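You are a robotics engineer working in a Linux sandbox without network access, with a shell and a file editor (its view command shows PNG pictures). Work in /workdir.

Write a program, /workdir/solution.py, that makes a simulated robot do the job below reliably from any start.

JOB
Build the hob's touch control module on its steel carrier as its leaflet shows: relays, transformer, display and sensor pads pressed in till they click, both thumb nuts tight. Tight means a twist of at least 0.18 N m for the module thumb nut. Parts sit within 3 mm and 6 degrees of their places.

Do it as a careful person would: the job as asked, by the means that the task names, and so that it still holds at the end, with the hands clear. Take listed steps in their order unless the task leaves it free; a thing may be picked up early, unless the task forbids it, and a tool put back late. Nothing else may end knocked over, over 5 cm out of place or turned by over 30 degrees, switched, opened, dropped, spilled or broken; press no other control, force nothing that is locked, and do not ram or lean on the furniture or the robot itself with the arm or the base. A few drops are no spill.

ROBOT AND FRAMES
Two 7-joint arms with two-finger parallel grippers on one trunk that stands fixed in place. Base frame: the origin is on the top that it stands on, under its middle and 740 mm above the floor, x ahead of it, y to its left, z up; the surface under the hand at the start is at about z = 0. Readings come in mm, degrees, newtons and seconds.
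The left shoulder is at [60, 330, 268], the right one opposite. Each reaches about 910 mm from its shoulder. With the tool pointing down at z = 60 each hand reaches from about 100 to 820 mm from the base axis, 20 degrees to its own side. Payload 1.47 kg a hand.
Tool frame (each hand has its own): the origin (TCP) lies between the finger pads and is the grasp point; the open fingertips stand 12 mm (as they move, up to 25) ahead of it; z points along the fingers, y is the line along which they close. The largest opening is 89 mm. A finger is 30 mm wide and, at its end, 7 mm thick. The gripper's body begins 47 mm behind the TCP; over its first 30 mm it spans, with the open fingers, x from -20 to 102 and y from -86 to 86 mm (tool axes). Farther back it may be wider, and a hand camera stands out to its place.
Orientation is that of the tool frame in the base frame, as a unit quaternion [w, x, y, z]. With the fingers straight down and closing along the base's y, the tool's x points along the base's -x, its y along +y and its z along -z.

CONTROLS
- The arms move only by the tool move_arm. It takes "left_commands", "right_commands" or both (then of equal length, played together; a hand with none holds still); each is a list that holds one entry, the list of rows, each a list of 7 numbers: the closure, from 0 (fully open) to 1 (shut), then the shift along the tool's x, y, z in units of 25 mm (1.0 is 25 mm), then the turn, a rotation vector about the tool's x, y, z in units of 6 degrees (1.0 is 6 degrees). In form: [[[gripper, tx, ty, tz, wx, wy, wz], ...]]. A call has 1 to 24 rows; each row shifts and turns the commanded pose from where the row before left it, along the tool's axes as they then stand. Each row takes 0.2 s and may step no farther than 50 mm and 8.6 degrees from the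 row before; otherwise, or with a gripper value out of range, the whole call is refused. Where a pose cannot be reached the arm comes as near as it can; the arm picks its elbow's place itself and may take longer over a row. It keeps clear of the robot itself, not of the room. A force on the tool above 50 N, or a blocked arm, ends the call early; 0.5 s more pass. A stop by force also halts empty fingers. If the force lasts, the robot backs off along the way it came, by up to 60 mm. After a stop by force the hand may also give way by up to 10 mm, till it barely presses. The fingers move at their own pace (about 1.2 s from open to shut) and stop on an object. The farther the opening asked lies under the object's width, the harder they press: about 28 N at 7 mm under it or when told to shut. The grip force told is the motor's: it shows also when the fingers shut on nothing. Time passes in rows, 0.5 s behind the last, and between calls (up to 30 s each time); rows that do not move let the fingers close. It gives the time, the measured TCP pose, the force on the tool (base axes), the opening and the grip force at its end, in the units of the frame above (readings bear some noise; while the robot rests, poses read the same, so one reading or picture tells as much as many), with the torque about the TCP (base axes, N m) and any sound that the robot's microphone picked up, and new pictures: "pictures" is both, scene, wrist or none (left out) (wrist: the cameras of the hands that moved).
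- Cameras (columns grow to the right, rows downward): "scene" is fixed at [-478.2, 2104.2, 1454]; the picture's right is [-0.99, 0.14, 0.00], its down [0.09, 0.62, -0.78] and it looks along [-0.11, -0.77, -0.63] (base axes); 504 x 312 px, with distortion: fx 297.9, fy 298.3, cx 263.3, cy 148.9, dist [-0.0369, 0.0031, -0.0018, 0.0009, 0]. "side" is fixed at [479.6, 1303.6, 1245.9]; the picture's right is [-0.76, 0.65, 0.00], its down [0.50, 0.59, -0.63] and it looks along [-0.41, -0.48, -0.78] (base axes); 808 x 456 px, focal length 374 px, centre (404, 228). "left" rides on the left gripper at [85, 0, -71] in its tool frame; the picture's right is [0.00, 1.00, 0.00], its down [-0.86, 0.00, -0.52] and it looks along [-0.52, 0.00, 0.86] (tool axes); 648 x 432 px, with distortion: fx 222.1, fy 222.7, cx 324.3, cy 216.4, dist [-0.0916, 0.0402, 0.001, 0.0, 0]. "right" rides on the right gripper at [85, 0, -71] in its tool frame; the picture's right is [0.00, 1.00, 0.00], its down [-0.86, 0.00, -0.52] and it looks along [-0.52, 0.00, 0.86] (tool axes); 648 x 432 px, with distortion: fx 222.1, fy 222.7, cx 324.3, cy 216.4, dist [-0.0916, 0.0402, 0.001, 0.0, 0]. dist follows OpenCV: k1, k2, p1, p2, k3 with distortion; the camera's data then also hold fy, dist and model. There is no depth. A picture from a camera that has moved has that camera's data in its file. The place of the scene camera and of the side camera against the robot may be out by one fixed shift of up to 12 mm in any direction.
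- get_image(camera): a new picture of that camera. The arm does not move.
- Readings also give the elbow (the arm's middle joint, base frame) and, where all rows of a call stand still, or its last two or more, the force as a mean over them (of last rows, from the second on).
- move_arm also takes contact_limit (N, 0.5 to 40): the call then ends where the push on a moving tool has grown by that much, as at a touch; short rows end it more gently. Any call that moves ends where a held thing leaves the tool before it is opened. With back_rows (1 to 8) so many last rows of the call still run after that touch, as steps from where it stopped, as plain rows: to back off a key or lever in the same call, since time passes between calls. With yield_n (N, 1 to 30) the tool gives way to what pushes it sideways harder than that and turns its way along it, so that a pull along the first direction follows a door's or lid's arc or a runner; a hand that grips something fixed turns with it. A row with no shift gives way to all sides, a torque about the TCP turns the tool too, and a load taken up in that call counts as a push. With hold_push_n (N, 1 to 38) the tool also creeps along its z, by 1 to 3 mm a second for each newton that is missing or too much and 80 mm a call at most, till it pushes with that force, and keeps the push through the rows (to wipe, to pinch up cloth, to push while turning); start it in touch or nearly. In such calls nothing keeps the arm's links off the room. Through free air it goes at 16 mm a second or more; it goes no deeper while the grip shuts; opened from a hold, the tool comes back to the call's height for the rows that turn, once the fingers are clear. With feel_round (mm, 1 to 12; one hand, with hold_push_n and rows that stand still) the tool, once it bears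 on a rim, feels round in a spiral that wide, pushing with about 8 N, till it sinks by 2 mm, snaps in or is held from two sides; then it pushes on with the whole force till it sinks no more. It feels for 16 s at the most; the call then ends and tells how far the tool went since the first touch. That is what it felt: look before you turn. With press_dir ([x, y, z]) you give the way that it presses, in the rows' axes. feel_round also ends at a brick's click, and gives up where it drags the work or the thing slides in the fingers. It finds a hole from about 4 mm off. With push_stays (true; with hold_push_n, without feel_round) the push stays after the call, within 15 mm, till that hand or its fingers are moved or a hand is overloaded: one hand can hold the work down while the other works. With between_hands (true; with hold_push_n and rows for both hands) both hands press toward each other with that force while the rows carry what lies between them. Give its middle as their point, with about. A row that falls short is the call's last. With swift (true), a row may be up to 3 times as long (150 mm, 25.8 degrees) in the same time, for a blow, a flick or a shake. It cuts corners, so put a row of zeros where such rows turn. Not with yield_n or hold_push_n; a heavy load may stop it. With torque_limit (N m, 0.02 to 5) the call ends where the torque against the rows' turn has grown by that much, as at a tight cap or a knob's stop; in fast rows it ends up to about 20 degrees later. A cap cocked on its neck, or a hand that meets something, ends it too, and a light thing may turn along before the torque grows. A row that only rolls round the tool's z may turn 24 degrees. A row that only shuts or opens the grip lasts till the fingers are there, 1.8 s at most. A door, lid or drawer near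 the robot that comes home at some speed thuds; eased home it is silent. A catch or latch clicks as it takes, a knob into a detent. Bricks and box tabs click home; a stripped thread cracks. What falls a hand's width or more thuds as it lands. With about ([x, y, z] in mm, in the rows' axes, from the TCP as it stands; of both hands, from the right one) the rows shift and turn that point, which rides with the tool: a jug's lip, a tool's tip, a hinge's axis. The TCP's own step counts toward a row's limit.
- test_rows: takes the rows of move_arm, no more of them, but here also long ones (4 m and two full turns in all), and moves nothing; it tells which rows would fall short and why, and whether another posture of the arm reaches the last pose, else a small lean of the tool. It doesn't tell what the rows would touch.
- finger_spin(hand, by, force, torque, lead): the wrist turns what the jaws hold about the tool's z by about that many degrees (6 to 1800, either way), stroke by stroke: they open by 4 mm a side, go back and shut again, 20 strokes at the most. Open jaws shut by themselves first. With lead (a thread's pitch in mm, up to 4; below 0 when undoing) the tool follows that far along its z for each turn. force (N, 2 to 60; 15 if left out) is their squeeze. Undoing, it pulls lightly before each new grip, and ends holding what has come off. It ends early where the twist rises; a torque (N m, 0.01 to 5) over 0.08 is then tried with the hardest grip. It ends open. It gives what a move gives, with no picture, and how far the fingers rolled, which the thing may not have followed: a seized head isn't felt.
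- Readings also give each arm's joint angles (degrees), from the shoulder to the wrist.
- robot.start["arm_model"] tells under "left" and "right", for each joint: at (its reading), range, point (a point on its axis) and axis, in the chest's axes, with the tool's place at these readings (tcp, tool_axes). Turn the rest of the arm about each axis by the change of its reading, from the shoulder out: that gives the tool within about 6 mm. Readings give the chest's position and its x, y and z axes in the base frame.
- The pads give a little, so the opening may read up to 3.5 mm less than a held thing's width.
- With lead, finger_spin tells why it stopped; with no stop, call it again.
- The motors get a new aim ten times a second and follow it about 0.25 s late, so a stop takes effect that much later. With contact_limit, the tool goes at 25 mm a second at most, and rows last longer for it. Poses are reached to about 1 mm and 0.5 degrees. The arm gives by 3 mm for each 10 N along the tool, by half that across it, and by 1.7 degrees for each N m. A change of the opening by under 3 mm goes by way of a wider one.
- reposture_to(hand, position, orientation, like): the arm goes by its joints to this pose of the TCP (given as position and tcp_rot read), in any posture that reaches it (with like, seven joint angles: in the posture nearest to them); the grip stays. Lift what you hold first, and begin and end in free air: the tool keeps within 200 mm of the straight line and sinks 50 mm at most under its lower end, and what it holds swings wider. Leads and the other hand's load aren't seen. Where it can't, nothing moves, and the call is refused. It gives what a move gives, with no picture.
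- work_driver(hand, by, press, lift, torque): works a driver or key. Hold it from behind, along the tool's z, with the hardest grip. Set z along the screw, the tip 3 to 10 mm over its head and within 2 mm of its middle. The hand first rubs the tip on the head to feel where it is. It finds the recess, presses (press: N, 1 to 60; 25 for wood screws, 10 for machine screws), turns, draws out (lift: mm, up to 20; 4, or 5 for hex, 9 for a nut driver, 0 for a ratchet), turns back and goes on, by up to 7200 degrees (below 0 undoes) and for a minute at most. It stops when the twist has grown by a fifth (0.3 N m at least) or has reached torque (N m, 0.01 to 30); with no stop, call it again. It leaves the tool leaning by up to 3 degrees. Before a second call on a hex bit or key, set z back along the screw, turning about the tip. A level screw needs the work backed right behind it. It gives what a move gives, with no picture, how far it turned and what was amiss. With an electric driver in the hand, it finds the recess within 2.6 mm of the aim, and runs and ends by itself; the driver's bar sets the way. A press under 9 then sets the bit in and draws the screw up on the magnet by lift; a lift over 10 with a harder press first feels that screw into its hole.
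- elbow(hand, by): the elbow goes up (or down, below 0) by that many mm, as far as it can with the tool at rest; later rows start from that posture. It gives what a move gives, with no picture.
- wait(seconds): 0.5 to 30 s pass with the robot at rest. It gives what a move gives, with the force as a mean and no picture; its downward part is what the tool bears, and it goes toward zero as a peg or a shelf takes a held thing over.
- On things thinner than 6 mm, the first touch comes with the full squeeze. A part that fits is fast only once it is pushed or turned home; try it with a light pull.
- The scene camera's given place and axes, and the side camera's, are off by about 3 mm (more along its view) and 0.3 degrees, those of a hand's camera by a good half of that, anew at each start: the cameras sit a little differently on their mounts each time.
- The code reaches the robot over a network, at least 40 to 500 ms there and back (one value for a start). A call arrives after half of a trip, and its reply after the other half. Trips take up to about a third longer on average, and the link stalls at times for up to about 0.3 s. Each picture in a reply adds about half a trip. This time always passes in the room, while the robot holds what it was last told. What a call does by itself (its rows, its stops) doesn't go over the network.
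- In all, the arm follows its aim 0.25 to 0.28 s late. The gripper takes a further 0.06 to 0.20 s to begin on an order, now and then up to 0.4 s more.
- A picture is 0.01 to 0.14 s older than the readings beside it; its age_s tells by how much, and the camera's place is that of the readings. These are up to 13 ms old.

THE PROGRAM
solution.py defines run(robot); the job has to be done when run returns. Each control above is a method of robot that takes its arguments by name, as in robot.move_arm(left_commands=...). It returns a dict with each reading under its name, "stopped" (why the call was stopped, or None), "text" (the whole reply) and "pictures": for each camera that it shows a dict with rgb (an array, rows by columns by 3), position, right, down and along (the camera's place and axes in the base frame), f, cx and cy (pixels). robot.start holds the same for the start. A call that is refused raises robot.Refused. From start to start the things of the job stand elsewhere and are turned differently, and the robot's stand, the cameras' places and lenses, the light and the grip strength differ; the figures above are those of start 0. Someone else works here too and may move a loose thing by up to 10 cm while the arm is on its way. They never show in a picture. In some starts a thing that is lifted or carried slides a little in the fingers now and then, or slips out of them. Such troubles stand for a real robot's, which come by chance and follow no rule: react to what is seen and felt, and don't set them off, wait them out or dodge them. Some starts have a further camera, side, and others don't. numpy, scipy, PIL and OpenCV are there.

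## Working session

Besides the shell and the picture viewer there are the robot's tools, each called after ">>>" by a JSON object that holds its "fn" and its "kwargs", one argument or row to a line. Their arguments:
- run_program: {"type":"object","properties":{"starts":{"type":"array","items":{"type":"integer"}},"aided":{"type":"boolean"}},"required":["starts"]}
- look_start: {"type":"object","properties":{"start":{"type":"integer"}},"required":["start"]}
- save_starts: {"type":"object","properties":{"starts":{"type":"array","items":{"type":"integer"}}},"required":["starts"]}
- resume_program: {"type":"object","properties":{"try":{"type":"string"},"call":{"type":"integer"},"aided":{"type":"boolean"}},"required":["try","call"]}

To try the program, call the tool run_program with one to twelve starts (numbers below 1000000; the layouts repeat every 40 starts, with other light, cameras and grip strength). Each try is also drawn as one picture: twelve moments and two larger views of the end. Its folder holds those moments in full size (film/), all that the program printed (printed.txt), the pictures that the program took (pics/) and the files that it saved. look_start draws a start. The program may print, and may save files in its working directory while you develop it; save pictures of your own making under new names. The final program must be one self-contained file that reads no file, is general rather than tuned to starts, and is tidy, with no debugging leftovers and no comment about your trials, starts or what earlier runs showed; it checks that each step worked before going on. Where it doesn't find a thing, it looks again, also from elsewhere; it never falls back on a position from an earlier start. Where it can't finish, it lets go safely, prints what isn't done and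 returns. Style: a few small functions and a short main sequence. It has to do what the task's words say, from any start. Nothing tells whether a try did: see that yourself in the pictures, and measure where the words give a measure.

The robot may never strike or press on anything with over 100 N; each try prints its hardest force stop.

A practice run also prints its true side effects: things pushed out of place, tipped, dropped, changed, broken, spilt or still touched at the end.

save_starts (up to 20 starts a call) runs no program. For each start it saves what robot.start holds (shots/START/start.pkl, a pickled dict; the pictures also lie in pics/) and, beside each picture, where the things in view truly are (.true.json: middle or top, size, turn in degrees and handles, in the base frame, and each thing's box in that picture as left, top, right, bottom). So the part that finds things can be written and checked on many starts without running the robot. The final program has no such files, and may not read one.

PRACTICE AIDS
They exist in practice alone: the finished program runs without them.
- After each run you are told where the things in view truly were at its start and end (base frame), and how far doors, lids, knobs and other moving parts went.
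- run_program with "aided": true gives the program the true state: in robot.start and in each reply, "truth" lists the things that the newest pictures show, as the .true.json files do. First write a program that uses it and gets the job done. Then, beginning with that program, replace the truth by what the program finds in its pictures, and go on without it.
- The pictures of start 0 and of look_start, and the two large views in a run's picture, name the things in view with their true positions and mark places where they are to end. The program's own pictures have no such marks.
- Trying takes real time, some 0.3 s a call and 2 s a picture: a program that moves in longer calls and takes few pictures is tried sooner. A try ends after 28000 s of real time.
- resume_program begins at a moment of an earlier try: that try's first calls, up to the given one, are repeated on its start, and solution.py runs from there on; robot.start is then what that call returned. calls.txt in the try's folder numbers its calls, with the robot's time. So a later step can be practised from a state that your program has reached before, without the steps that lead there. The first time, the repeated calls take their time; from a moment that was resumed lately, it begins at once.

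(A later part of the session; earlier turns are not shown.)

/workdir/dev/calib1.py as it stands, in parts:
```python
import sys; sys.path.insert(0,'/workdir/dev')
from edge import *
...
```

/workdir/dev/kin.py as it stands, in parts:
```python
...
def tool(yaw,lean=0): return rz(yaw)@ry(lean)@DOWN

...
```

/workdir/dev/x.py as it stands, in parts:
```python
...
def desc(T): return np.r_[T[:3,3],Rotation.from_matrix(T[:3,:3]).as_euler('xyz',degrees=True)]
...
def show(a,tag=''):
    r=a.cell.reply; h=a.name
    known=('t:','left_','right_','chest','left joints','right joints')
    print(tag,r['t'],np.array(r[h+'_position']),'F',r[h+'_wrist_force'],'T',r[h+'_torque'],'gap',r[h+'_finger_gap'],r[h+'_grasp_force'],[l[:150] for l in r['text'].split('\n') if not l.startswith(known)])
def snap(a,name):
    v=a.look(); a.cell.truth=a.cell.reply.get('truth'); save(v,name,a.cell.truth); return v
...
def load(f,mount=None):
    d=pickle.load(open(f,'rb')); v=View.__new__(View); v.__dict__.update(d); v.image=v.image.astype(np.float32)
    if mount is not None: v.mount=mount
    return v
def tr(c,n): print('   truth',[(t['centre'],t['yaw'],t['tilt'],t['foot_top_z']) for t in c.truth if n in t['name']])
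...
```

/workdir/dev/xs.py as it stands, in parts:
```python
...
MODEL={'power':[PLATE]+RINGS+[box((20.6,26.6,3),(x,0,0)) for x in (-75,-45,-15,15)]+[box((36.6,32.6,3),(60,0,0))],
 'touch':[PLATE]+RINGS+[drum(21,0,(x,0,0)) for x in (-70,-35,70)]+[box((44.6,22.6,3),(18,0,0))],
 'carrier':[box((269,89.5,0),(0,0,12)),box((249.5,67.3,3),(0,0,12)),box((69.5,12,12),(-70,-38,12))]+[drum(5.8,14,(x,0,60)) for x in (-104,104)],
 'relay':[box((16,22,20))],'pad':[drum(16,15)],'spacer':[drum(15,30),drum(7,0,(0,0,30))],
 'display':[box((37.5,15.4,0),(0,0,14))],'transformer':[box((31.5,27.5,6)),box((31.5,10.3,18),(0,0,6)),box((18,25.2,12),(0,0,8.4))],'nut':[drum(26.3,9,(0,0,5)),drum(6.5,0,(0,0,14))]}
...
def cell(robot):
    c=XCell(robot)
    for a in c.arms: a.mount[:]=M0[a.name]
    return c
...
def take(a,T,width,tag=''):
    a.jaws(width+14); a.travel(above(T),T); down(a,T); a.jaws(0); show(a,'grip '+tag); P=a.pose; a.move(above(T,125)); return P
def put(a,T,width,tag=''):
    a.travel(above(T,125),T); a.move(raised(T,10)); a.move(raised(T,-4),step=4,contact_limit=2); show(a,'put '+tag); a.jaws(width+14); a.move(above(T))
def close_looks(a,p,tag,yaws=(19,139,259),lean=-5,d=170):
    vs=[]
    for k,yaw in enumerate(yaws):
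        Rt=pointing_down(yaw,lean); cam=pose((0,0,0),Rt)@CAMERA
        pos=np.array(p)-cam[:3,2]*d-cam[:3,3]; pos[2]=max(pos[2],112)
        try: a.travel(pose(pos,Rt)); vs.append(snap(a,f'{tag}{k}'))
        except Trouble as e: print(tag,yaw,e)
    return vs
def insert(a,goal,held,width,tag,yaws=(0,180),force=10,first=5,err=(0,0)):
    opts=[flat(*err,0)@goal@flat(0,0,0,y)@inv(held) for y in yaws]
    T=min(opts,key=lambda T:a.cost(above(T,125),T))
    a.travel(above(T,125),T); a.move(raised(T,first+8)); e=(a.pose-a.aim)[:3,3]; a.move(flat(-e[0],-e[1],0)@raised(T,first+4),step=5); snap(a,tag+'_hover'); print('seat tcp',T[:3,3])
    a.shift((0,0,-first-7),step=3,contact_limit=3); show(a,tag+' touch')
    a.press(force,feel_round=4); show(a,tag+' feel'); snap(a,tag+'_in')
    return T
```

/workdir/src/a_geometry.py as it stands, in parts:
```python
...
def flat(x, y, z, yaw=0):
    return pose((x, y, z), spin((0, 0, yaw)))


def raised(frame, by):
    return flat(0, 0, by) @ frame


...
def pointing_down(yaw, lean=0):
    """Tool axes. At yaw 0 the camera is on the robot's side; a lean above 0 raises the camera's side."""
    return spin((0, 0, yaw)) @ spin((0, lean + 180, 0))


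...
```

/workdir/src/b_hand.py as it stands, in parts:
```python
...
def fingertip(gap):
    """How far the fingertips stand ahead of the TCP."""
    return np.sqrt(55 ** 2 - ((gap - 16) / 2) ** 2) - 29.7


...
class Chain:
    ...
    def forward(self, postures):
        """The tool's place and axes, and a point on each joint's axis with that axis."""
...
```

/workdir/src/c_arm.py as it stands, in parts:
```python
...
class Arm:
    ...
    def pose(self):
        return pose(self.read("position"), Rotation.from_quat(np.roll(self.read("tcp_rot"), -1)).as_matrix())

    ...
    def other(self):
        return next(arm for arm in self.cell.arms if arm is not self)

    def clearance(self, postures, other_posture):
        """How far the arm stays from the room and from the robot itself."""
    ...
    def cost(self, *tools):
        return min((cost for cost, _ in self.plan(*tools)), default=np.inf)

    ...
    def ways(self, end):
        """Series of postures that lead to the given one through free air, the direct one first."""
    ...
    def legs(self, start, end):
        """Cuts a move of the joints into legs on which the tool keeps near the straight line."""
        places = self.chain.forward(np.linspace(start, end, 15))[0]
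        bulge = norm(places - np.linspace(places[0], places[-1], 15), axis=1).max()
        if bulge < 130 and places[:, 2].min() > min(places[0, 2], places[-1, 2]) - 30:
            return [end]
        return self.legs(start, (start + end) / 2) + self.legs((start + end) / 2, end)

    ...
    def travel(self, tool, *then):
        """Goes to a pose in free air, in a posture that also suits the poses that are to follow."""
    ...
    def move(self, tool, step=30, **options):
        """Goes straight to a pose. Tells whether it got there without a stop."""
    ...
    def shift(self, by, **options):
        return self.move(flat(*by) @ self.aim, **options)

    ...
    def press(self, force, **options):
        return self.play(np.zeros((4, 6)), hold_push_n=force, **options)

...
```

```bash
cd /workdir
sed -i 's/^RESTS = .*/RESTS = {"left": (-80, 30, 0, 40, 0, 80, 0), "right": (40, -20, -25, 50, 0, 90, 0)}/' src/c_arm.py
python - <<'E'
import sys; sys.path.insert(0,'/workdir/dev')
from xs import *
class Rb: start=pickle.load(open('shots/0/start.pkl','rb'))
c=cell(Rb); L,R=c.arms
for a in c.arms:
    p,T,P,A=a.chain.forward(a.rest[None]); print(a.name,p,T[0,:,2],P[0,[3,5]],a.clearance(a.rest[None],a.other.rest))
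    t=time.time(); w=next(a.ways(a.rest)); print(len(w),len(a.legs(w[0],w[-1])),time.time()-t)
E
cat > solution.py <<'E'
import sys; sys.path.insert(0,'/workdir/dev')
from xs import *
def run(robot):
    c=cell(robot); L,R=c.arms
    C=flat(363.3,108,0,164.2)
    a=R
    g=pose((0,0,10+fingertip(26)),pointing_down(0)); take(a,flat(376.3,-21,0,90)@g,26,'nut'); put(a,flat(365,-220,9,180)@g,26)
    vs=close_looks(a,(365,-220,16),'nut',(90,180,270)); T,q=fit(vs,flat(365,-220,9,180),MODEL['nut'],(4,4,1,.1,.1,.1),reaches=(6,4,2,1.5)); print(desc(T),q); T[2,3]=9
    g=pose((0,0,5+fingertip(26)),pointing_down(0)); P=take(a,T@g,26,'nut'); held=inv(P)@T; v=snap(a,'nut_held')
    T2,q=fit([v],v.tool@held,MODEL['nut'],(2,2,.5,.1,.1,.1)); print(desc(held),desc(inv(v.tool)@T2),q); held[:2,3]=(inv(v.tool)@T2)[:2,3]
    G=min((C@flat(104,0,74,y)@inv(held) for y in range(0,360,30)),key=lambda t:a.cost(t))
    a.travel(raised(G,40),G); a.move(raised(G,8)); e=(a.pose-a.aim)[:3,3]; a.move(flat(-e[0],-e[1],0)@raised(G,5),step=5); snap(a,'nut_hover'); print('top tcp',G[:3,3]); tr(c,'nut')
    a.shift((0,0,-12),step=3,contact_limit=3); show(a,'touch'); snap(a,'nut_touch'); tr(c,'nut')
    a.press(5,feel_round=3); show(a,'feel'); snap(a,'nut_feel'); tr(c,'nut'); tr(c,'carrier'); print(a.joints)
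    t=time.time()
    c.reply=robot.finger_spin(hand=a.name,by=720,force=15,torque=0.25,lead=1.0); show(a,'spin'); print(time.time()-t,a.joints); a.aim=a.pose; a.grip=1-a.gap/89; snap(a,'nut_spin'); tr(c,'nut'); tr(c,'carrier')
E
```

```text
left [[177.3  996.45 509.63]] [ 0.09  0.49 -0.87] [[ 93.26 519.12 495.44]
 [144.49 810.   685.41]] (array([365.44]), array([261.39]))
2 2 0.01521611213684082
right [[ 391.98 -317.29  823.57]] [ 0.79  0.31 -0.52] [[  31.65 -382.66  559.56]
 [ 154.84 -396.54  888.11]] (array([-31.96]), array([190.93]))
2 1 0.016826629638671875
```

>>> {"fn": "resume_program", "kwargs": {
  "try": "016_start0",
  "call": 205,
  "aided": true
}}

```text
start 0: the program ran to its end; ended at 519 s after 36 calls; force stops 0; side effects: none; picture: runs/024_start0/film.png
truly, at the start (base frame, mm): module carrier middle [366.0, 106.0, 37.0], turned 164.0 degrees; brown power board middle [319.0, 430.0, 28.0], turned -89.0 degrees; green touch board middle [429.0, 432.0, 29.0], turned -89.0 degrees; white spacer middle [347.0, 254.0, 15.0], turned 169.0 degrees; white spacer middle [302.0, -295.0, 15.0], turned 32.0 degrees; blue relay middle [179.0, -171.0, 10.0], turned -115.0 degrees; blue relay middle [440.0, -340.0, 10.0], turned -56.0 degrees; blue relay middle [223.0, -17.0, 8.0], turned -161.0 degrees; small transformer middle [308.0, -40.0, 21.0], turned 69.0 degrees; digit display middle [277.0, -128.0, 16.0], turned -79.0 degrees; sensor pad middle [188.0, 4.0, 8.0], turned -71.0 degrees; sensor pad middle [459.0, -202.0, 8.0], turned -55.0 degrees; sensor pad middle [485.0, -36.0, 8.0], turned 101.0 degrees; module thumb nut middle [457.0, -91.0, 8.0], turned 168.0 degrees; module thumb nut middle [376.0, -21.0, 7.0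], turned 13.0 degrees; leaflet middle [625.0, -267.0, 133.0], turned -90.0 degrees
truly, at the end (base frame, mm): module carrier middle [362.0, 106.0, 37.0], turned 165.0 degrees; brown power board middle [363.0, 106.0, 28.0], turned 165.0 degrees; green touch board middle [363.0, 106.0, 62.0], turned 165.0 degrees; blue relay middle [179.0, -171.0, 10.0], turned -115.0 degrees; blue relay middle [150.0, -53.0, 10.0], turned -71.0 degrees; digit display middle [277.0, -128.0, 16.0], turned -79.0 degrees; sensor pad middle [188.0, 4.0, 8.0], turned -71.0 degrees; sensor pad middle [459.0, -202.0, 8.0], turned -55.0 degrees; sensor pad middle [485.0, -36.0, 8.0], turned 101.0 degrees; module thumb nut middle [457.0, -91.0, 8.0], turned 168.0 degrees; module thumb nut middle [262.0, 133.0, 71.0], turned 153.0 degrees; kit board with a blue mat middle [334.0, -160.0, 11.0], turned -90.0 degrees; ribbed kit board middle [379.0, 431.0, 12.0], turned -89.0 degrees; leaflet middle [625.0, 160.0, 133.0], turned -90.0 degrees
grip nut 407.4 [375.8 -20.1  35.8] F [0.6, 0.2, 1.3] T [0.04, 0.03, -0.02] gap 25.3 28.6 []
put  415.5 [ 365.4 -219.4   44.9] F [0.2, 0.7, 0.6] T [-0.01, -0.01, 0.0] gap 25.3 28.0 ["stopped in row 5 (right hand): the force on the tool changed by as much as was asked; the commanded pose now lies on the row's line, as far along as t"]
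[ 366.9  -219.53   10.      0.      0.    180.  ] 0.8666666666666667
grip nut 436.3 [ 366.9 -218.5   37.9] F [-0.2, -0.3, 0.3] T [-0.03, -0.05, -0.02] gap 25.0 27.9 []
[   0.      0.98   28.9   179.89   -0.   -180.  ] [  -1.01    0.02   28.05  179.9    -0.03 -180.  ] 1.0
top tcp [263.9  137.08 102.9 ]
   truth [([457.0, -91.0, 8.0], 168.0, 12, [-2.0, 18.0]), ([264.0, 137.0, 88.0], 150.0, 0, [81.0, 95.0])]
touch 447.8 [263.8 136.   97.3] F [0.3, -0.2, -1.2] T [0.01, 0.04, -0.02] gap 25.0 28.0 []
   truth [([457.0, -91.0, 8.0], 168.0, 12, [-2.0, 18.0]), ([264.0, 136.0, 75.0], 151.0, 0, [68.0, 82.0])]
feel 466.0 [261.9 133.4  94.3] F [10.1, 0.8, 3.8] T [0.07, -0.01, 0.01] gap 24.1 27.8 ['the right tool went since the first touch: [-1.5, -3.0, -0.3]']
   truth [([457.0, -91.0, 8.0], 168.0, 12, [-2.0, 18.0]), ([262.0, 133.0, 73.0], 153.0, 0, [66.0, 80.0])]
   truth [([362.0, 106.0, 37.0], 165.0, 0, [0.0, 74.0])]
[ 65.1  16.4   1.6 120.   -1.5  42.7  26.7]
spin 517.8 [261.6 132.7  92.4] F [1.0, 0.4, -0.7] T [0.02, -0.01, -0.02] gap 37.1 0.1 ['fingers rolled: 720.0', 'strokes: 6']
102.9294261932373 [ 69.6  16.8  -3.3 119.7   1.4  43.1  24.8]
   truth [([457.0, -91.0, 8.0], 168.0, 12, [-2.0, 18.0]), ([262.0, 133.0, 71.0], 153.0, 0, [64.0, 78.0])]
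   truth [([362.0, 106.0, 37.0], 165.0, 0, [0.0, 74.0])]
```

```bash
cd /workdir; ls; wc -l src/* dev/*.py; ls runs
```

```text
dev
pics
runs
shots
solution.py
src
start0
   79 src/a_geometry.py
  125 src/b_hand.py
  167 src/c_arm.py
  120 src/d_view.py
   17 dev/alltruth.py
  101 dev/base.py
   37 dev/calib1.py
   21 dev/dims.py
  106 dev/edge.py
   20 dev/exp.py
   41 dev/kin.py
   11 dev/mont.py
   10 dev/showpk.py
   21 dev/vis.py
   38 dev/x.py
   39 dev/xs.py
  953 total
002_start1
004_start0
005_start0
006_start0
007_start0
008_start0
009_start0
010_start0
011_start0
012_start0
013_start0
014_start0
015_start0
016_start0
017_start0
018_start0
019_start0
020_start0
021_start0
022_start0
023_start0
024_start0
```

```bash
cd /workdir; cat src/a_geometry.py src/b_hand.py
```

```text
"""Builds the hob's touch control module on its steel carrier, in the order of the leaflet.

Lengths are in mm and angles in degrees. A pose is a 4 x 4 matrix, in the base frame unless said otherwise.
"""
from dataclasses import dataclass
from itertools import islice

import cv2
import numpy as np
from numpy.linalg import inv, norm
from scipy.optimize import least_squares
from scipy.spatial.transform import Rotation


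class Trouble(Exception):
    """A step did not work out."""


# ---------------------------------------------------------------- geometry

def pose(at=(0, 0, 0), turn=np.eye(3)):
    result = np.eye(4)
    result[:3, :3], result[:3, 3] = turn, at
    return result


def spin(vector):
    return Rotation.from_rotvec(vector, degrees=True).as_matrix()


def spin_vector(turn):
    return Rotation.from_matrix(turn).as_rotvec(degrees=True)


def flat(x, y, z, yaw=0):
    return pose((x, y, z), spin((0, 0, yaw)))


def raised(frame, by):
    return flat(0, 0, by) @ frame


def apply(frame, points):
    return np.asarray(points, float) @ frame[:3, :3].T + frame[:3, 3]


def yaw_of(frame):
    return np.degrees(np.arctan2(frame[1, 0], frame[0, 0]))


def tilt_of(frame):
    return np.degrees(np.arccos(np.clip(frame[2, 2], -1, 1)))


def pointing_down(yaw, lean=0):
    """Tool axes. At yaw 0 the camera is on the robot's side; a lean above 0 raises the camera's side."""
    return spin((0, 0, yaw)) @ spin((0, lean + 180, 0))


def box(size, at=(0, 0, 0)):
    """Corners of a box that stands on the given point."""
    return np.array([[x, y, z] for x in (-.5, .5) for y in (-.5, .5) for z in (0, 1)]) * size + at


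def drum(width, height, at=(0, 0, 0)):
    """Corners of an upright cylinder that stands on the given point."""
    angles = np.radians(np.arange(0, 360, 15))
    levels = (0, height) if height else (0,)
    return np.array([[np.cos(a) * width / 2, np.sin(a) * width / 2, z] for a in angles for z in levels]) + at


def skin(solid, step):
    """Points all over the box that bounds a solid."""
    low, high = solid.min(0), solid.max(0)
    grid = np.stack(np.meshgrid(*[np.linspace(a, b, int((b - a) / step) + 2) for a, b in zip(low, high)]), -1)
    grid = grid.reshape(-1, 3)
    return grid[((grid == low) | (grid == high)).any(1)]


# ---------------------------------------------------------------- the hand and the table

WIDEST = 89
CAMERA = pose((85, 0, -71), spin((0, -31.13, 0)) @ spin((0, 0, 90)))


def fingertip(gap):
    """How far the fingertips stand ahead of the TCP."""
    return np.sqrt(55 ** 2 - ((gap - 16) / 2) ** 2) - 29.7


def finger_solids(gap):
    end = fingertip(gap)
    pieces = ((31, 7, 18, 18), (32, 13, 30, 47), (36, 40, 37, 75))
    return [box((40, 120 + gap * .6, 35), (0, 0, -82))] + [
        box((wide, thick, long), (0, side * (gap + thick) / 2, end - back))
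        for wide, thick, long, back in pieces for side in (-1, 1)]


def hand_points(gap, step):
    body = [box((40, 30, 40), (88, 0, -104)), box((76, 104, 95), (0, 0, -155)), box((24, 36, 38), (-44, 0, -121)),
            box((80, 80, 130), (0, 0, -285))]
    return np.vstack([skin(solid, step) for solid in finger_solids(gap)] + [skin(solid, 2 * step) for solid in body])


class Relief:
    """The height of whatever stands on the table, on a grid."""
    CORNER, CELL, SHAPE = np.array([-200, -900]), 1.5, (640, 1200)

    def __init__(self, things, margin):
        self.heights = np.zeros(self.SHAPE, np.float32)
        solids = [apply(thing.pose, solid) for thing in things for solid in thing.solids]
        for solid in sorted(solids, key=lambda corners: corners[:, 2].max()):
            rim = cv2.convexHull(np.round(self.cells(solid)).astype(np.int32))
            cv2.fillConvexPoly(self.heights, rim[..., ::-1].copy(), float(solid[:, 2].max()))
        size = 2 * round(margin / self.CELL) + 1
        self.heights = cv2.dilate(self.heights, cv2.getStructuringElement(cv2.MORPH_ELLIPSE, (size, size)))

    def cells(self, points):
        return (points[..., :2] - self.CORNER) / self.CELL

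    def under(self, points):
        cells = np.clip(np.round(self.cells(points)).astype(int), 0, np.array(self.SHAPE) - 1)
        return self.heights[cells[..., 0], cells[..., 1]]

    def clearance(self, points):
        return (points[..., 2] - self.under(points)).min(-1)


@dataclass
class Room:
    """The wall on the right and the foot of the leaflet, which leans back."""
    wall: float
    front: float

    def clearance(self, points):
        ahead = (self.front + 0.51 * np.minimum(points[..., 2], 380) - points[..., 0]) * 0.89
        return np.minimum(points[..., 1] - self.wall, ahead)


class Chain:
    """An arm's kinematics, for many postures at once."""

    def __init__(self, start, name):
        model, chest = start["arm_model"][name], np.array(start["chest position"])
        self.rest, self.limits = np.array(model["at"]), np.array(model["range"])
        self.axes = np.array(model["axis"]) / norm(model["axis"], axis=1, keepdims=True)
        self.points = np.array(model["point"]) + chest
        self.tool = pose(np.array(model["tcp"]) + chest, np.array(model["tool_axes"]).T)
        self.base = self.points[0] * (1, 1, 0)

    def forward(self, postures):
        """The tool's place and axes, and a point on each joint's axis with that axis."""
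        cross = np.cross(np.eye(3), self.axes[:, None])
        angles = np.radians(postures - self.rest)[..., None, None]
        turns = np.eye(3) + np.sin(angles) * cross + (1 - np.cos(angles)) * (cross @ cross)
        turn, shift, points, axes = np.tile(np.eye(3), (len(postures), 1, 1)), 0, [], []
        for joint in range(7):
            points.append(turn @ self.points[joint] + shift)
            axes.append(turn @ self.axes[joint])
            turn = turn @ turns[:, joint]
            shift = points[-1] - turn @ self.points[joint]
        return turn @ self.tool[:3, 3] + shift, turn @ self.tool[:3, :3], np.stack(points, 1), np.stack(axes, 1)

    def guesses(self, tool):
        wrist = apply(tool, (0, 0, -247)) - self.base
        bearing = np.degrees(np.arctan2(wrist[1], wrist[0])) * np.sign(self.axes[0, 2])
        return np.array([[bearing - swivel, shoulder, swivel, 130, roll, pitch, 0]
                         for swivel in range(-90, 91, 30) for shoulder in (-30, 25)
                         for roll, pitch in ((0, 60), (0, -50), (90, 60), (-90, 60))], float)

    def inverse(self, tool, postures):
        """Those postures that reach the pose, each found from one of the given ones, and which these were."""
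        for _ in range(20):
            place, turn, points, axes = self.forward(postures)
            twist = np.radians(spin_vector(tool[:3, :3] @ turn.transpose(0, 2, 1)))
            error = np.hstack([(tool[:3, 3] - place) / 300, twist])
            if np.abs(error).max() < 2e-3:
                break
            effect = np.concatenate([np.cross(axes, place[:, None] - points) / 300, axes], 2)
            weights = np.linalg.solve(effect.transpose(0, 2, 1) @ effect + 1e-3 * np.eye(6), error[..., None])
            step = np.degrees(effect @ weights)[..., 0]
            postures = postures + step / np.maximum(1, np.abs(step).max(1, keepdims=True) / 40)
        return postures, np.abs(error).max(1) < 4e-3

    def slack(self, postures):
        return np.minimum(postures - self.limits[:, 0], self.limits[:, 1] - postures).min(1)

    def balls(self, postures, gap):
        """Middles and radii of balls that cover the arm, three to a rod, from the column out to the knuckles."""
        place, turn, points, axes = self.forward(postures)
        shoulder, top, elbow, wrist, flange = (points[:, joint] for joint in (1, 2, 3, 5, 6))
        x, y, z = turn.transpose(2, 0, 1)
        up, plate, across = (top - shoulder) * .43, axes[:, 1] * 85, y * (20 + gap / 4)
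        forearm = wrist - axes[:, 4] * 190 * np.sign(((wrist - elbow) * axes[:, 4]).sum(1, keepdims=True))
        rods = ((shoulder * (1, 1, .15), shoulder * (1, 1, .75), 48), (shoulder, shoulder + plate, 52),
                (shoulder + plate, shoulder + plate + up, 46), (shoulder + up, top, 52),
                (elbow + axes[:, 3] * 20, elbow - axes[:, 3] * 65, 50), (elbow - axes[:, 3] * 65, forearm - axes[:, 3] * 65, 50),
                (forearm, wrist - axes[:, 5] * 45, 52), (wrist + axes[:, 5] * 20, flange - z * 97, 44),
                (flange - z * 50, place - z * 105, 50), (place - z * 85 + x * 88, place - z * 105 + x * 40, 22),
                (place - z * 70 + across, place - z * 70 - across, 42))
        middles = [a + share * (b - a) for a, b, _ in rods for share in (0, .5, 1)]
        return np.stack(middles, 1), np.repeat([radius for *_, radius in rods], 3)
```

```bash
cd /workdir; cat src/c_arm.py src/d_view.py
```

```text
# ---------------------------------------------------------------- moving an arm

TRAVEL_HEIGHT = 92
RESTS = {"left": (-80, 30, 0, 40, 0, 80, 0), "right": (40, -20, -25, 50, 0, 90, 0)}


class Arm:
    def __init__(self, cell, name):
        self.cell, self.name = cell, name
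        self.chain = Chain(cell.robot.start, name)
        self.rest, self.aim, self.grip = np.array(RESTS[name], float), self.pose, 0.0
        self.load = np.zeros((0, 3))
        self.mount, self.offsets = np.zeros(6), []

    def read(self, key):
        return np.array(self.cell.reply[f"{self.name}_{key}"], float)

    @property
    def pose(self):
        return pose(self.read("position"), Rotation.from_quat(np.roll(self.read("tcp_rot"), -1)).as_matrix())

    @property
    def joints(self):
        return self.read("joint angles")

    @property
    def gap(self):
        return float(self.read("finger_gap"))

    @property
    def other(self):
        return next(arm for arm in self.cell.arms if arm is not self)

    def clearance(self, postures, other_posture):
        """How far the arm stays from the room and from the robot itself."""
        middles, radii = self.chain.balls(postures, self.gap)
        others = np.broadcast_to(self.other.chain.balls(other_posture[None], WIDEST)[0], middles.shape)

        def apart(mine, theirs, among):
            gaps = norm(middles[:, mine, None] - among[:, None, theirs], axis=-1) - radii[mine, None] - radii[theirs]
            return gaps.min((1, 2))

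        room = np.minimum((self.cell.room.clearance(middles) - radii)[:, 6:].min(1) - 8,
                          (middles[..., 2] - radii)[:, 12:22].min(1) - 80)
        pole = (norm(middles[..., :2], axis=-1) - radii).min(1) - 22
        return room, np.min([pole, apart(np.s_[12:], np.s_[:], others), apart(np.s_[20:], np.s_[:12], middles)], 0)

    def plan(self, *tools):
        """Postures for the first pose from which the others can be reached too, with their costs, the best first."""
        postures, good = self.chain.inverse(tools[0], np.vstack([self.chain.guesses(tools[0]), self.joints]))
        first = postures = (postures[good] + 180) % 360 - 180
        strain = np.zeros(len(first))
        for tool in tools:
            if len(first) == 0:
                return []
            postures, reached = self.chain.inverse(tool, postures)
            (room, body), slack = self.clearance(postures, self.other.rest), self.chain.slack(postures)
            elbow = self.chain.forward(postures)[2][:, 3, 2]
            strain = np.maximum(strain, np.maximum(0, 40 - room) / 10 + np.maximum(0, 35 - body) / 8
                                + np.maximum(0, 25 - slack) / 5 + np.maximum(0, 32 - np.abs(postures[:, 5])) / 10
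                                + (600 - elbow) / 100 + np.abs(postures[:, 4]) / 100 + np.abs(postures[:, 2]) / 200)
            good = reached & (room > 0) & (body > 0) & (slack > 4)
            first, postures, strain = first[good], postures[good], strain[good]
        return sorted(zip(strain + np.abs(first - self.joints).sum(1) / 500, first), key=lambda plan: plan[0])

    def cost(self, *tools):
        return min((cost for cost, _ in self.plan(*tools)), default=np.inf)

    def margins(self, postures):
        """By how much the arm, the hand and its load keep clear of everything, each with its margin taken off."""
        place, turn = self.chain.forward(postures)[:2]
        hand = place[:, None] + np.vstack([hand_points(self.gap, 100), self.load]) @ turn.transpose(0, 2, 1)
        room, body = self.clearance(postures, self.other.joints)
        return np.stack([room - 10, body - 15, self.cell.room.clearance(hand).min(1) - 20,
                         hand[..., 2].min(1) - TRAVEL_HEIGHT], 1)

    def ways(self, end):
        """Series of postures that lead to the given one through free air, the direct one first."""
        start, chance = self.joints, np.random.default_rng(0)
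        least = np.minimum(self.margins(np.array([start, end])).min(0) - 2, 0)
        for spread in np.linspace(0, 40, 300):
            between = start + (end - start) * chance.uniform(.2, .8) + chance.normal(size=7) * spread
            way = [start, between, end] if spread else [start, end]
            postures = np.vstack([np.linspace(a, b, 25) for a, b in zip(way, way[1:])])
            if self.chain.slack(between[None])[0] > 3 and all(
                    (self.margins(some) >= least).all() for some in (postures[4::8], postures)):
                yield way

    def legs(self, start, end):
        """Cuts a move of the joints into legs on which the tool keeps near the straight line."""
        places = self.chain.forward(np.linspace(start, end, 15))[0]
        bulge = norm(places - np.linspace(places[0], places[-1], 15), axis=1).max()
        if bulge < 130 and places[:, 2].min() > min(places[0, 2], places[-1, 2]) - 30:
            return [end]
        return self.legs(start, (start + end) / 2) + self.legs((start + end) / 2, end)

    def reposture(self, posture):
        place, turn = (values[0] for values in self.chain.forward(posture[None])[:2])
        self.cell.reply = self.cell.robot.reposture_to(
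            hand=self.name, position=place.tolist(), like=posture.tolist(),
            orientation=np.roll(Rotation.from_matrix(turn).as_quat(), 1).tolist())
        self.aim = self.pose if self.cell.reply["stopped"] else pose(place, turn)
        if self.cell.reply["stopped"]:
            raise Trouble(f"the {self.name} arm was stopped on its way")

    def swing(self, posture):
        """Goes to a posture by the joints. Tells whether there was a way."""
        for attempt in range(2):
            way = next(islice(self.ways(posture), attempt, None), None)
            try:
                for start, end in zip(way or (), (way or ())[1:]):
                    for leg in self.legs(start, end):
                        self.reposture(leg)
                return way is not None
            except self.cell.robot.Refused:
                continue
        return False

    def park(self):
        if np.abs(self.joints - self.rest).max() > 10 and not self.swing(self.rest):
            raise Trouble(f"the {self.name} arm found no way to its rest")

    def travel(self, tool, *then):
        """Goes to a pose in free air, in a posture that also suits the poses that are to follow."""
        self.other.park()
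        tried = []
        for _, posture in self.plan(tool, *then):
            if len(tried) < 4 and all(np.abs(posture - other).max() > 20 for other in tried):
                if self.swing(posture):
                    return
                tried.append(posture)
        raise Trouble(f"the {self.name} arm cannot get to {tool[:3, 3].round()}")

    def play(self, rows, **options):
        rows = [[self.grip, *map(float, row)] for row in rows]
        reply = self.cell.reply = self.cell.robot.move_arm(**{f"{self.name}_commands": [rows]}, **options)
        if reply["stopped"] or "hold_push_n" in options:
            self.aim = self.pose
        return reply

    def move(self, tool, step=30, **options):
        """Goes straight to a pose. Tells whether it got there without a stop."""
        shift, twist = tool[:3, 3] - self.aim[:3, 3], spin_vector(self.aim[:3, :3].T @ tool[:3, :3])
        count = int(max(norm(shift) / step, norm(twist) / 8)) + 1
        rows = [np.r_[(self.aim[:3, :3] @ spin(twist * row / count)).T @ shift / 25, twist / 6] / count
                for row in range(count)] + [np.zeros(6)]
        self.aim = tool
        return not any(self.play(rows[row:row + 24], **options)["stopped"] for row in range(0, len(rows), 24))

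    def shift(self, by, **options):
        return self.move(flat(*by) @ self.aim, **options)

    def jaws(self, gap):
        self.grip = float(np.clip(1 - gap / WIDEST, 0, 1))
        self.play([np.zeros(6)])

    def press(self, force, **options):
        return self.play(np.zeros((4, 6)), hold_push_n=force, **options)

    def look(self):
        picture = self.play([np.zeros(6)], pictures="wrist")["pictures"][self.name]
        given = pose(picture["position"], np.stack([picture[axis] for axis in ("right", "down", "along")], 1))
        given[:3, :3] = Rotation.from_matrix(given[:3, :3]).as_matrix()
        self.offsets.append((given @ inv(CAMERA) - self.pose)[:3, 3])
        return View(picture, flat(*-np.mean(self.offsets, 0)) @ given @ inv(CAMERA), self.gap, self.mount)


# ---------------------------------------------------------------- pictures and outlines

def nudge(values):
    return pose(values[:3], spin(values[3:]))


class View:
    """A picture from a hand's camera. The mount, a correction of the camera's place, is shared with the arm."""

    def __init__(self, picture, tool, gap, mount):
        self.image, self.tool, self.gap, self.mount = picture["rgb"].astype(np.float32), tool, gap, mount
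        self.matrix = np.array([[picture["f"], 0, picture["cx"] - .5], [0, picture["fy"], picture["cy"] - .5], [0, 0, 1]])
        self.distortion = np.array(picture["dist"], float)

    @property
    def camera(self):
        return self.tool @ CAMERA @ nudge(self.mount)

    def project(self, points):
        seen = apply(inv(self.camera), points)
        xy = seen[..., :2] / np.maximum(seen[..., 2:], 1)
        r2 = np.minimum((xy ** 2).sum(-1, keepdims=True), 9)
        k1, k2, p1, p2, k3 = self.distortion
        xy = xy * (1 + r2 * (k1 + r2 * (k2 + r2 * k3)) + 2 * (xy @ [p2, p1])[..., None]) + r2 * [p2, p1]
        return xy * np.diag(self.matrix)[:2] + self.matrix[:2, 2]

    def rays(self, pixels):
        pixels = np.array(pixels, float).reshape(-1, 1, 2)
        xy = cv2.undistortPointsIter(pixels, self.matrix, self.distortion, None, None, (3, 40, 1e-6))[:, 0]
        return np.c_[xy, np.ones(len(xy))] @ self.camera[:3, :3].T

    def sample(self, pixels, image=None):
        pixels = pixels.astype(np.float32)
        return cv2.remap(self.image if image is None else image, pixels[..., 0], pixels[..., 1],
                         cv2.INTER_CUBIC, borderMode=cv2.BORDER_REPLICATE)

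    def hides(self, frame, solids, points, grow):
        """Which points lie behind the boxes that bound the given solids."""
        eye = apply(inv(frame), self.camera[:3, 3])
        sight = apply(inv(frame), points) - eye + 1e-9
        hidden = np.zeros(len(points), bool)
        for solid in solids:
            low, high = (solid.min(0) - grow - eye) / sight, (solid.max(0) + grow - eye) / sight
            enter, leave = np.minimum(low, high).max(1), np.maximum(low, high).min(1)
            hidden |= (enter < leave) & (enter < .998) & (leave > 0)
        return hidden

    def shows(self, points):
        pixels = self.project(points)
        inside = (pixels > 4).all(1) & (pixels < (643, 372)).all(1)
        return inside & ~self.hides(self.tool, finger_solids(self.gap), points, 1.5)

    def outline(self, frame, solids, blockers=()):
        """Points along the visible outlines of the solids, in their frame, and the normals there in the picture."""
        points, ways, owners = [], [], []
        for index, solid in enumerate(solids):
            pixels = self.project(apply(frame, solid))
            rim = cv2.convexHull(pixels.astype(np.float32), returnPoints=False)[:, 0]
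            for a, b in zip(rim, np.roll(rim, -1)):
                length = norm(pixels[a] - pixels[b])
                count = int(np.clip(length / 3, 1, 25))
                for share in (np.arange(count) + .5) / count if length > .8 else ():
                    points.append(solid[a] + share * (solid[b] - solid[a]))
                    ways.append(solid[b] - solid[a])
                    owners.append(index)
        points, ways, owners = np.reshape(points, (-1, 3)), np.reshape(ways, (-1, 3)), np.array(owners)
        places = apply(frame, points)
        along = self.project(apply(frame, points + 1e-3 * ways)) - self.project(places)
        normals = along[:, ::-1] * (1, -1) / norm(along, axis=1, keepdims=True)
        seen = self.shows(places)
        for index, solid in enumerate(solids):
            if np.ptp(solid[:, 2]) > 0:
                seen &= ~self.hides(frame, [solid], places, -.1) | (owners == index)
        for thing in blockers:
            seen &= ~self.hides(thing.pose, thing.solids, places, .5)
        return points[seen], normals[seen]

    def edges(self, pixels, normals, reach):
        """The nearest strong edge across each pixel, and whether there is one."""
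        steps = np.arange(-reach - 1, reach + 1.01, .25)
        colours = self.sample(pixels[:, None] + steps[:, None] * normals[:, None])
        slopes, steps = norm(colours[:, 4:] - colours[:, :-4], axis=2), steps[3:-3]
        peaks = (slopes[:, 1:-1] >= slopes[:, :-2]) & (slopes[:, 1:-1] > slopes[:, 2:])
        best = np.argmax(peaks * slopes[:, 1:-1] * np.exp(-.5 * (steps / reach) ** 2), 1)
        before, top, after = (slopes[np.arange(len(best)), best + k] for k in range(3))
        finer = np.clip((before - after) / np.minimum(2 * (before - 2 * top + after), -1e-6), -1, 1)
        return pixels + (steps[best] + finer / 4)[:, None] * normals, peaks.any(1) & (top > 5)


def fit(views, frame, solids, slack, reaches=(4, 2.5, 1.5, 1.5), axes=np.eye(3), blockers=(), calibrate=False):
    """Moves the solids' outlines onto the edges in the views. Gives the pose and the share of outline that fits.

    The slack says how far the pose may be off along and about the axes. With calibrate, the mount is fitted too.
    """
    mount, values, errors = views[0].mount.copy(), np.zeros(12 if calibrate else 6), np.zeros(0)

    def moved(values):
        if calibrate:
            views[0].mount[:] = mount + values[6:] * (2, 2, 2, .25, .25, .25)
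        change = values[:6] * slack
        return pose(frame[:3, 3] + axes @ change[:3], spin(axes @ change[3:]) @ frame[:3, :3])

    def misses(values):
        now = moved(values)
        return np.concatenate([((view.project(apply(now, points)) - edges) * normals).sum(1)
                               for view, points, edges, normals in matches] + [values * .3])

    for reach in reaches:
        now, matches, total = moved(values), [], 0
        for view in views:
            points, normals = view.outline(now, solids, blockers)
            if len(points):
                edges, found = view.edges(view.project(apply(now, points)), normals, reach)
                matches.append((view, points[found], edges[found], normals[found]))
                total += len(points)
        values = least_squares(misses, values, loss="cauchy", f_scale=.15 * reach + .1, max_nfev=15).x
        errors = misses(values)[:-len(values)]
    return moved(values), (np.abs(errors) < .6).sum() / max(total, 1)
```

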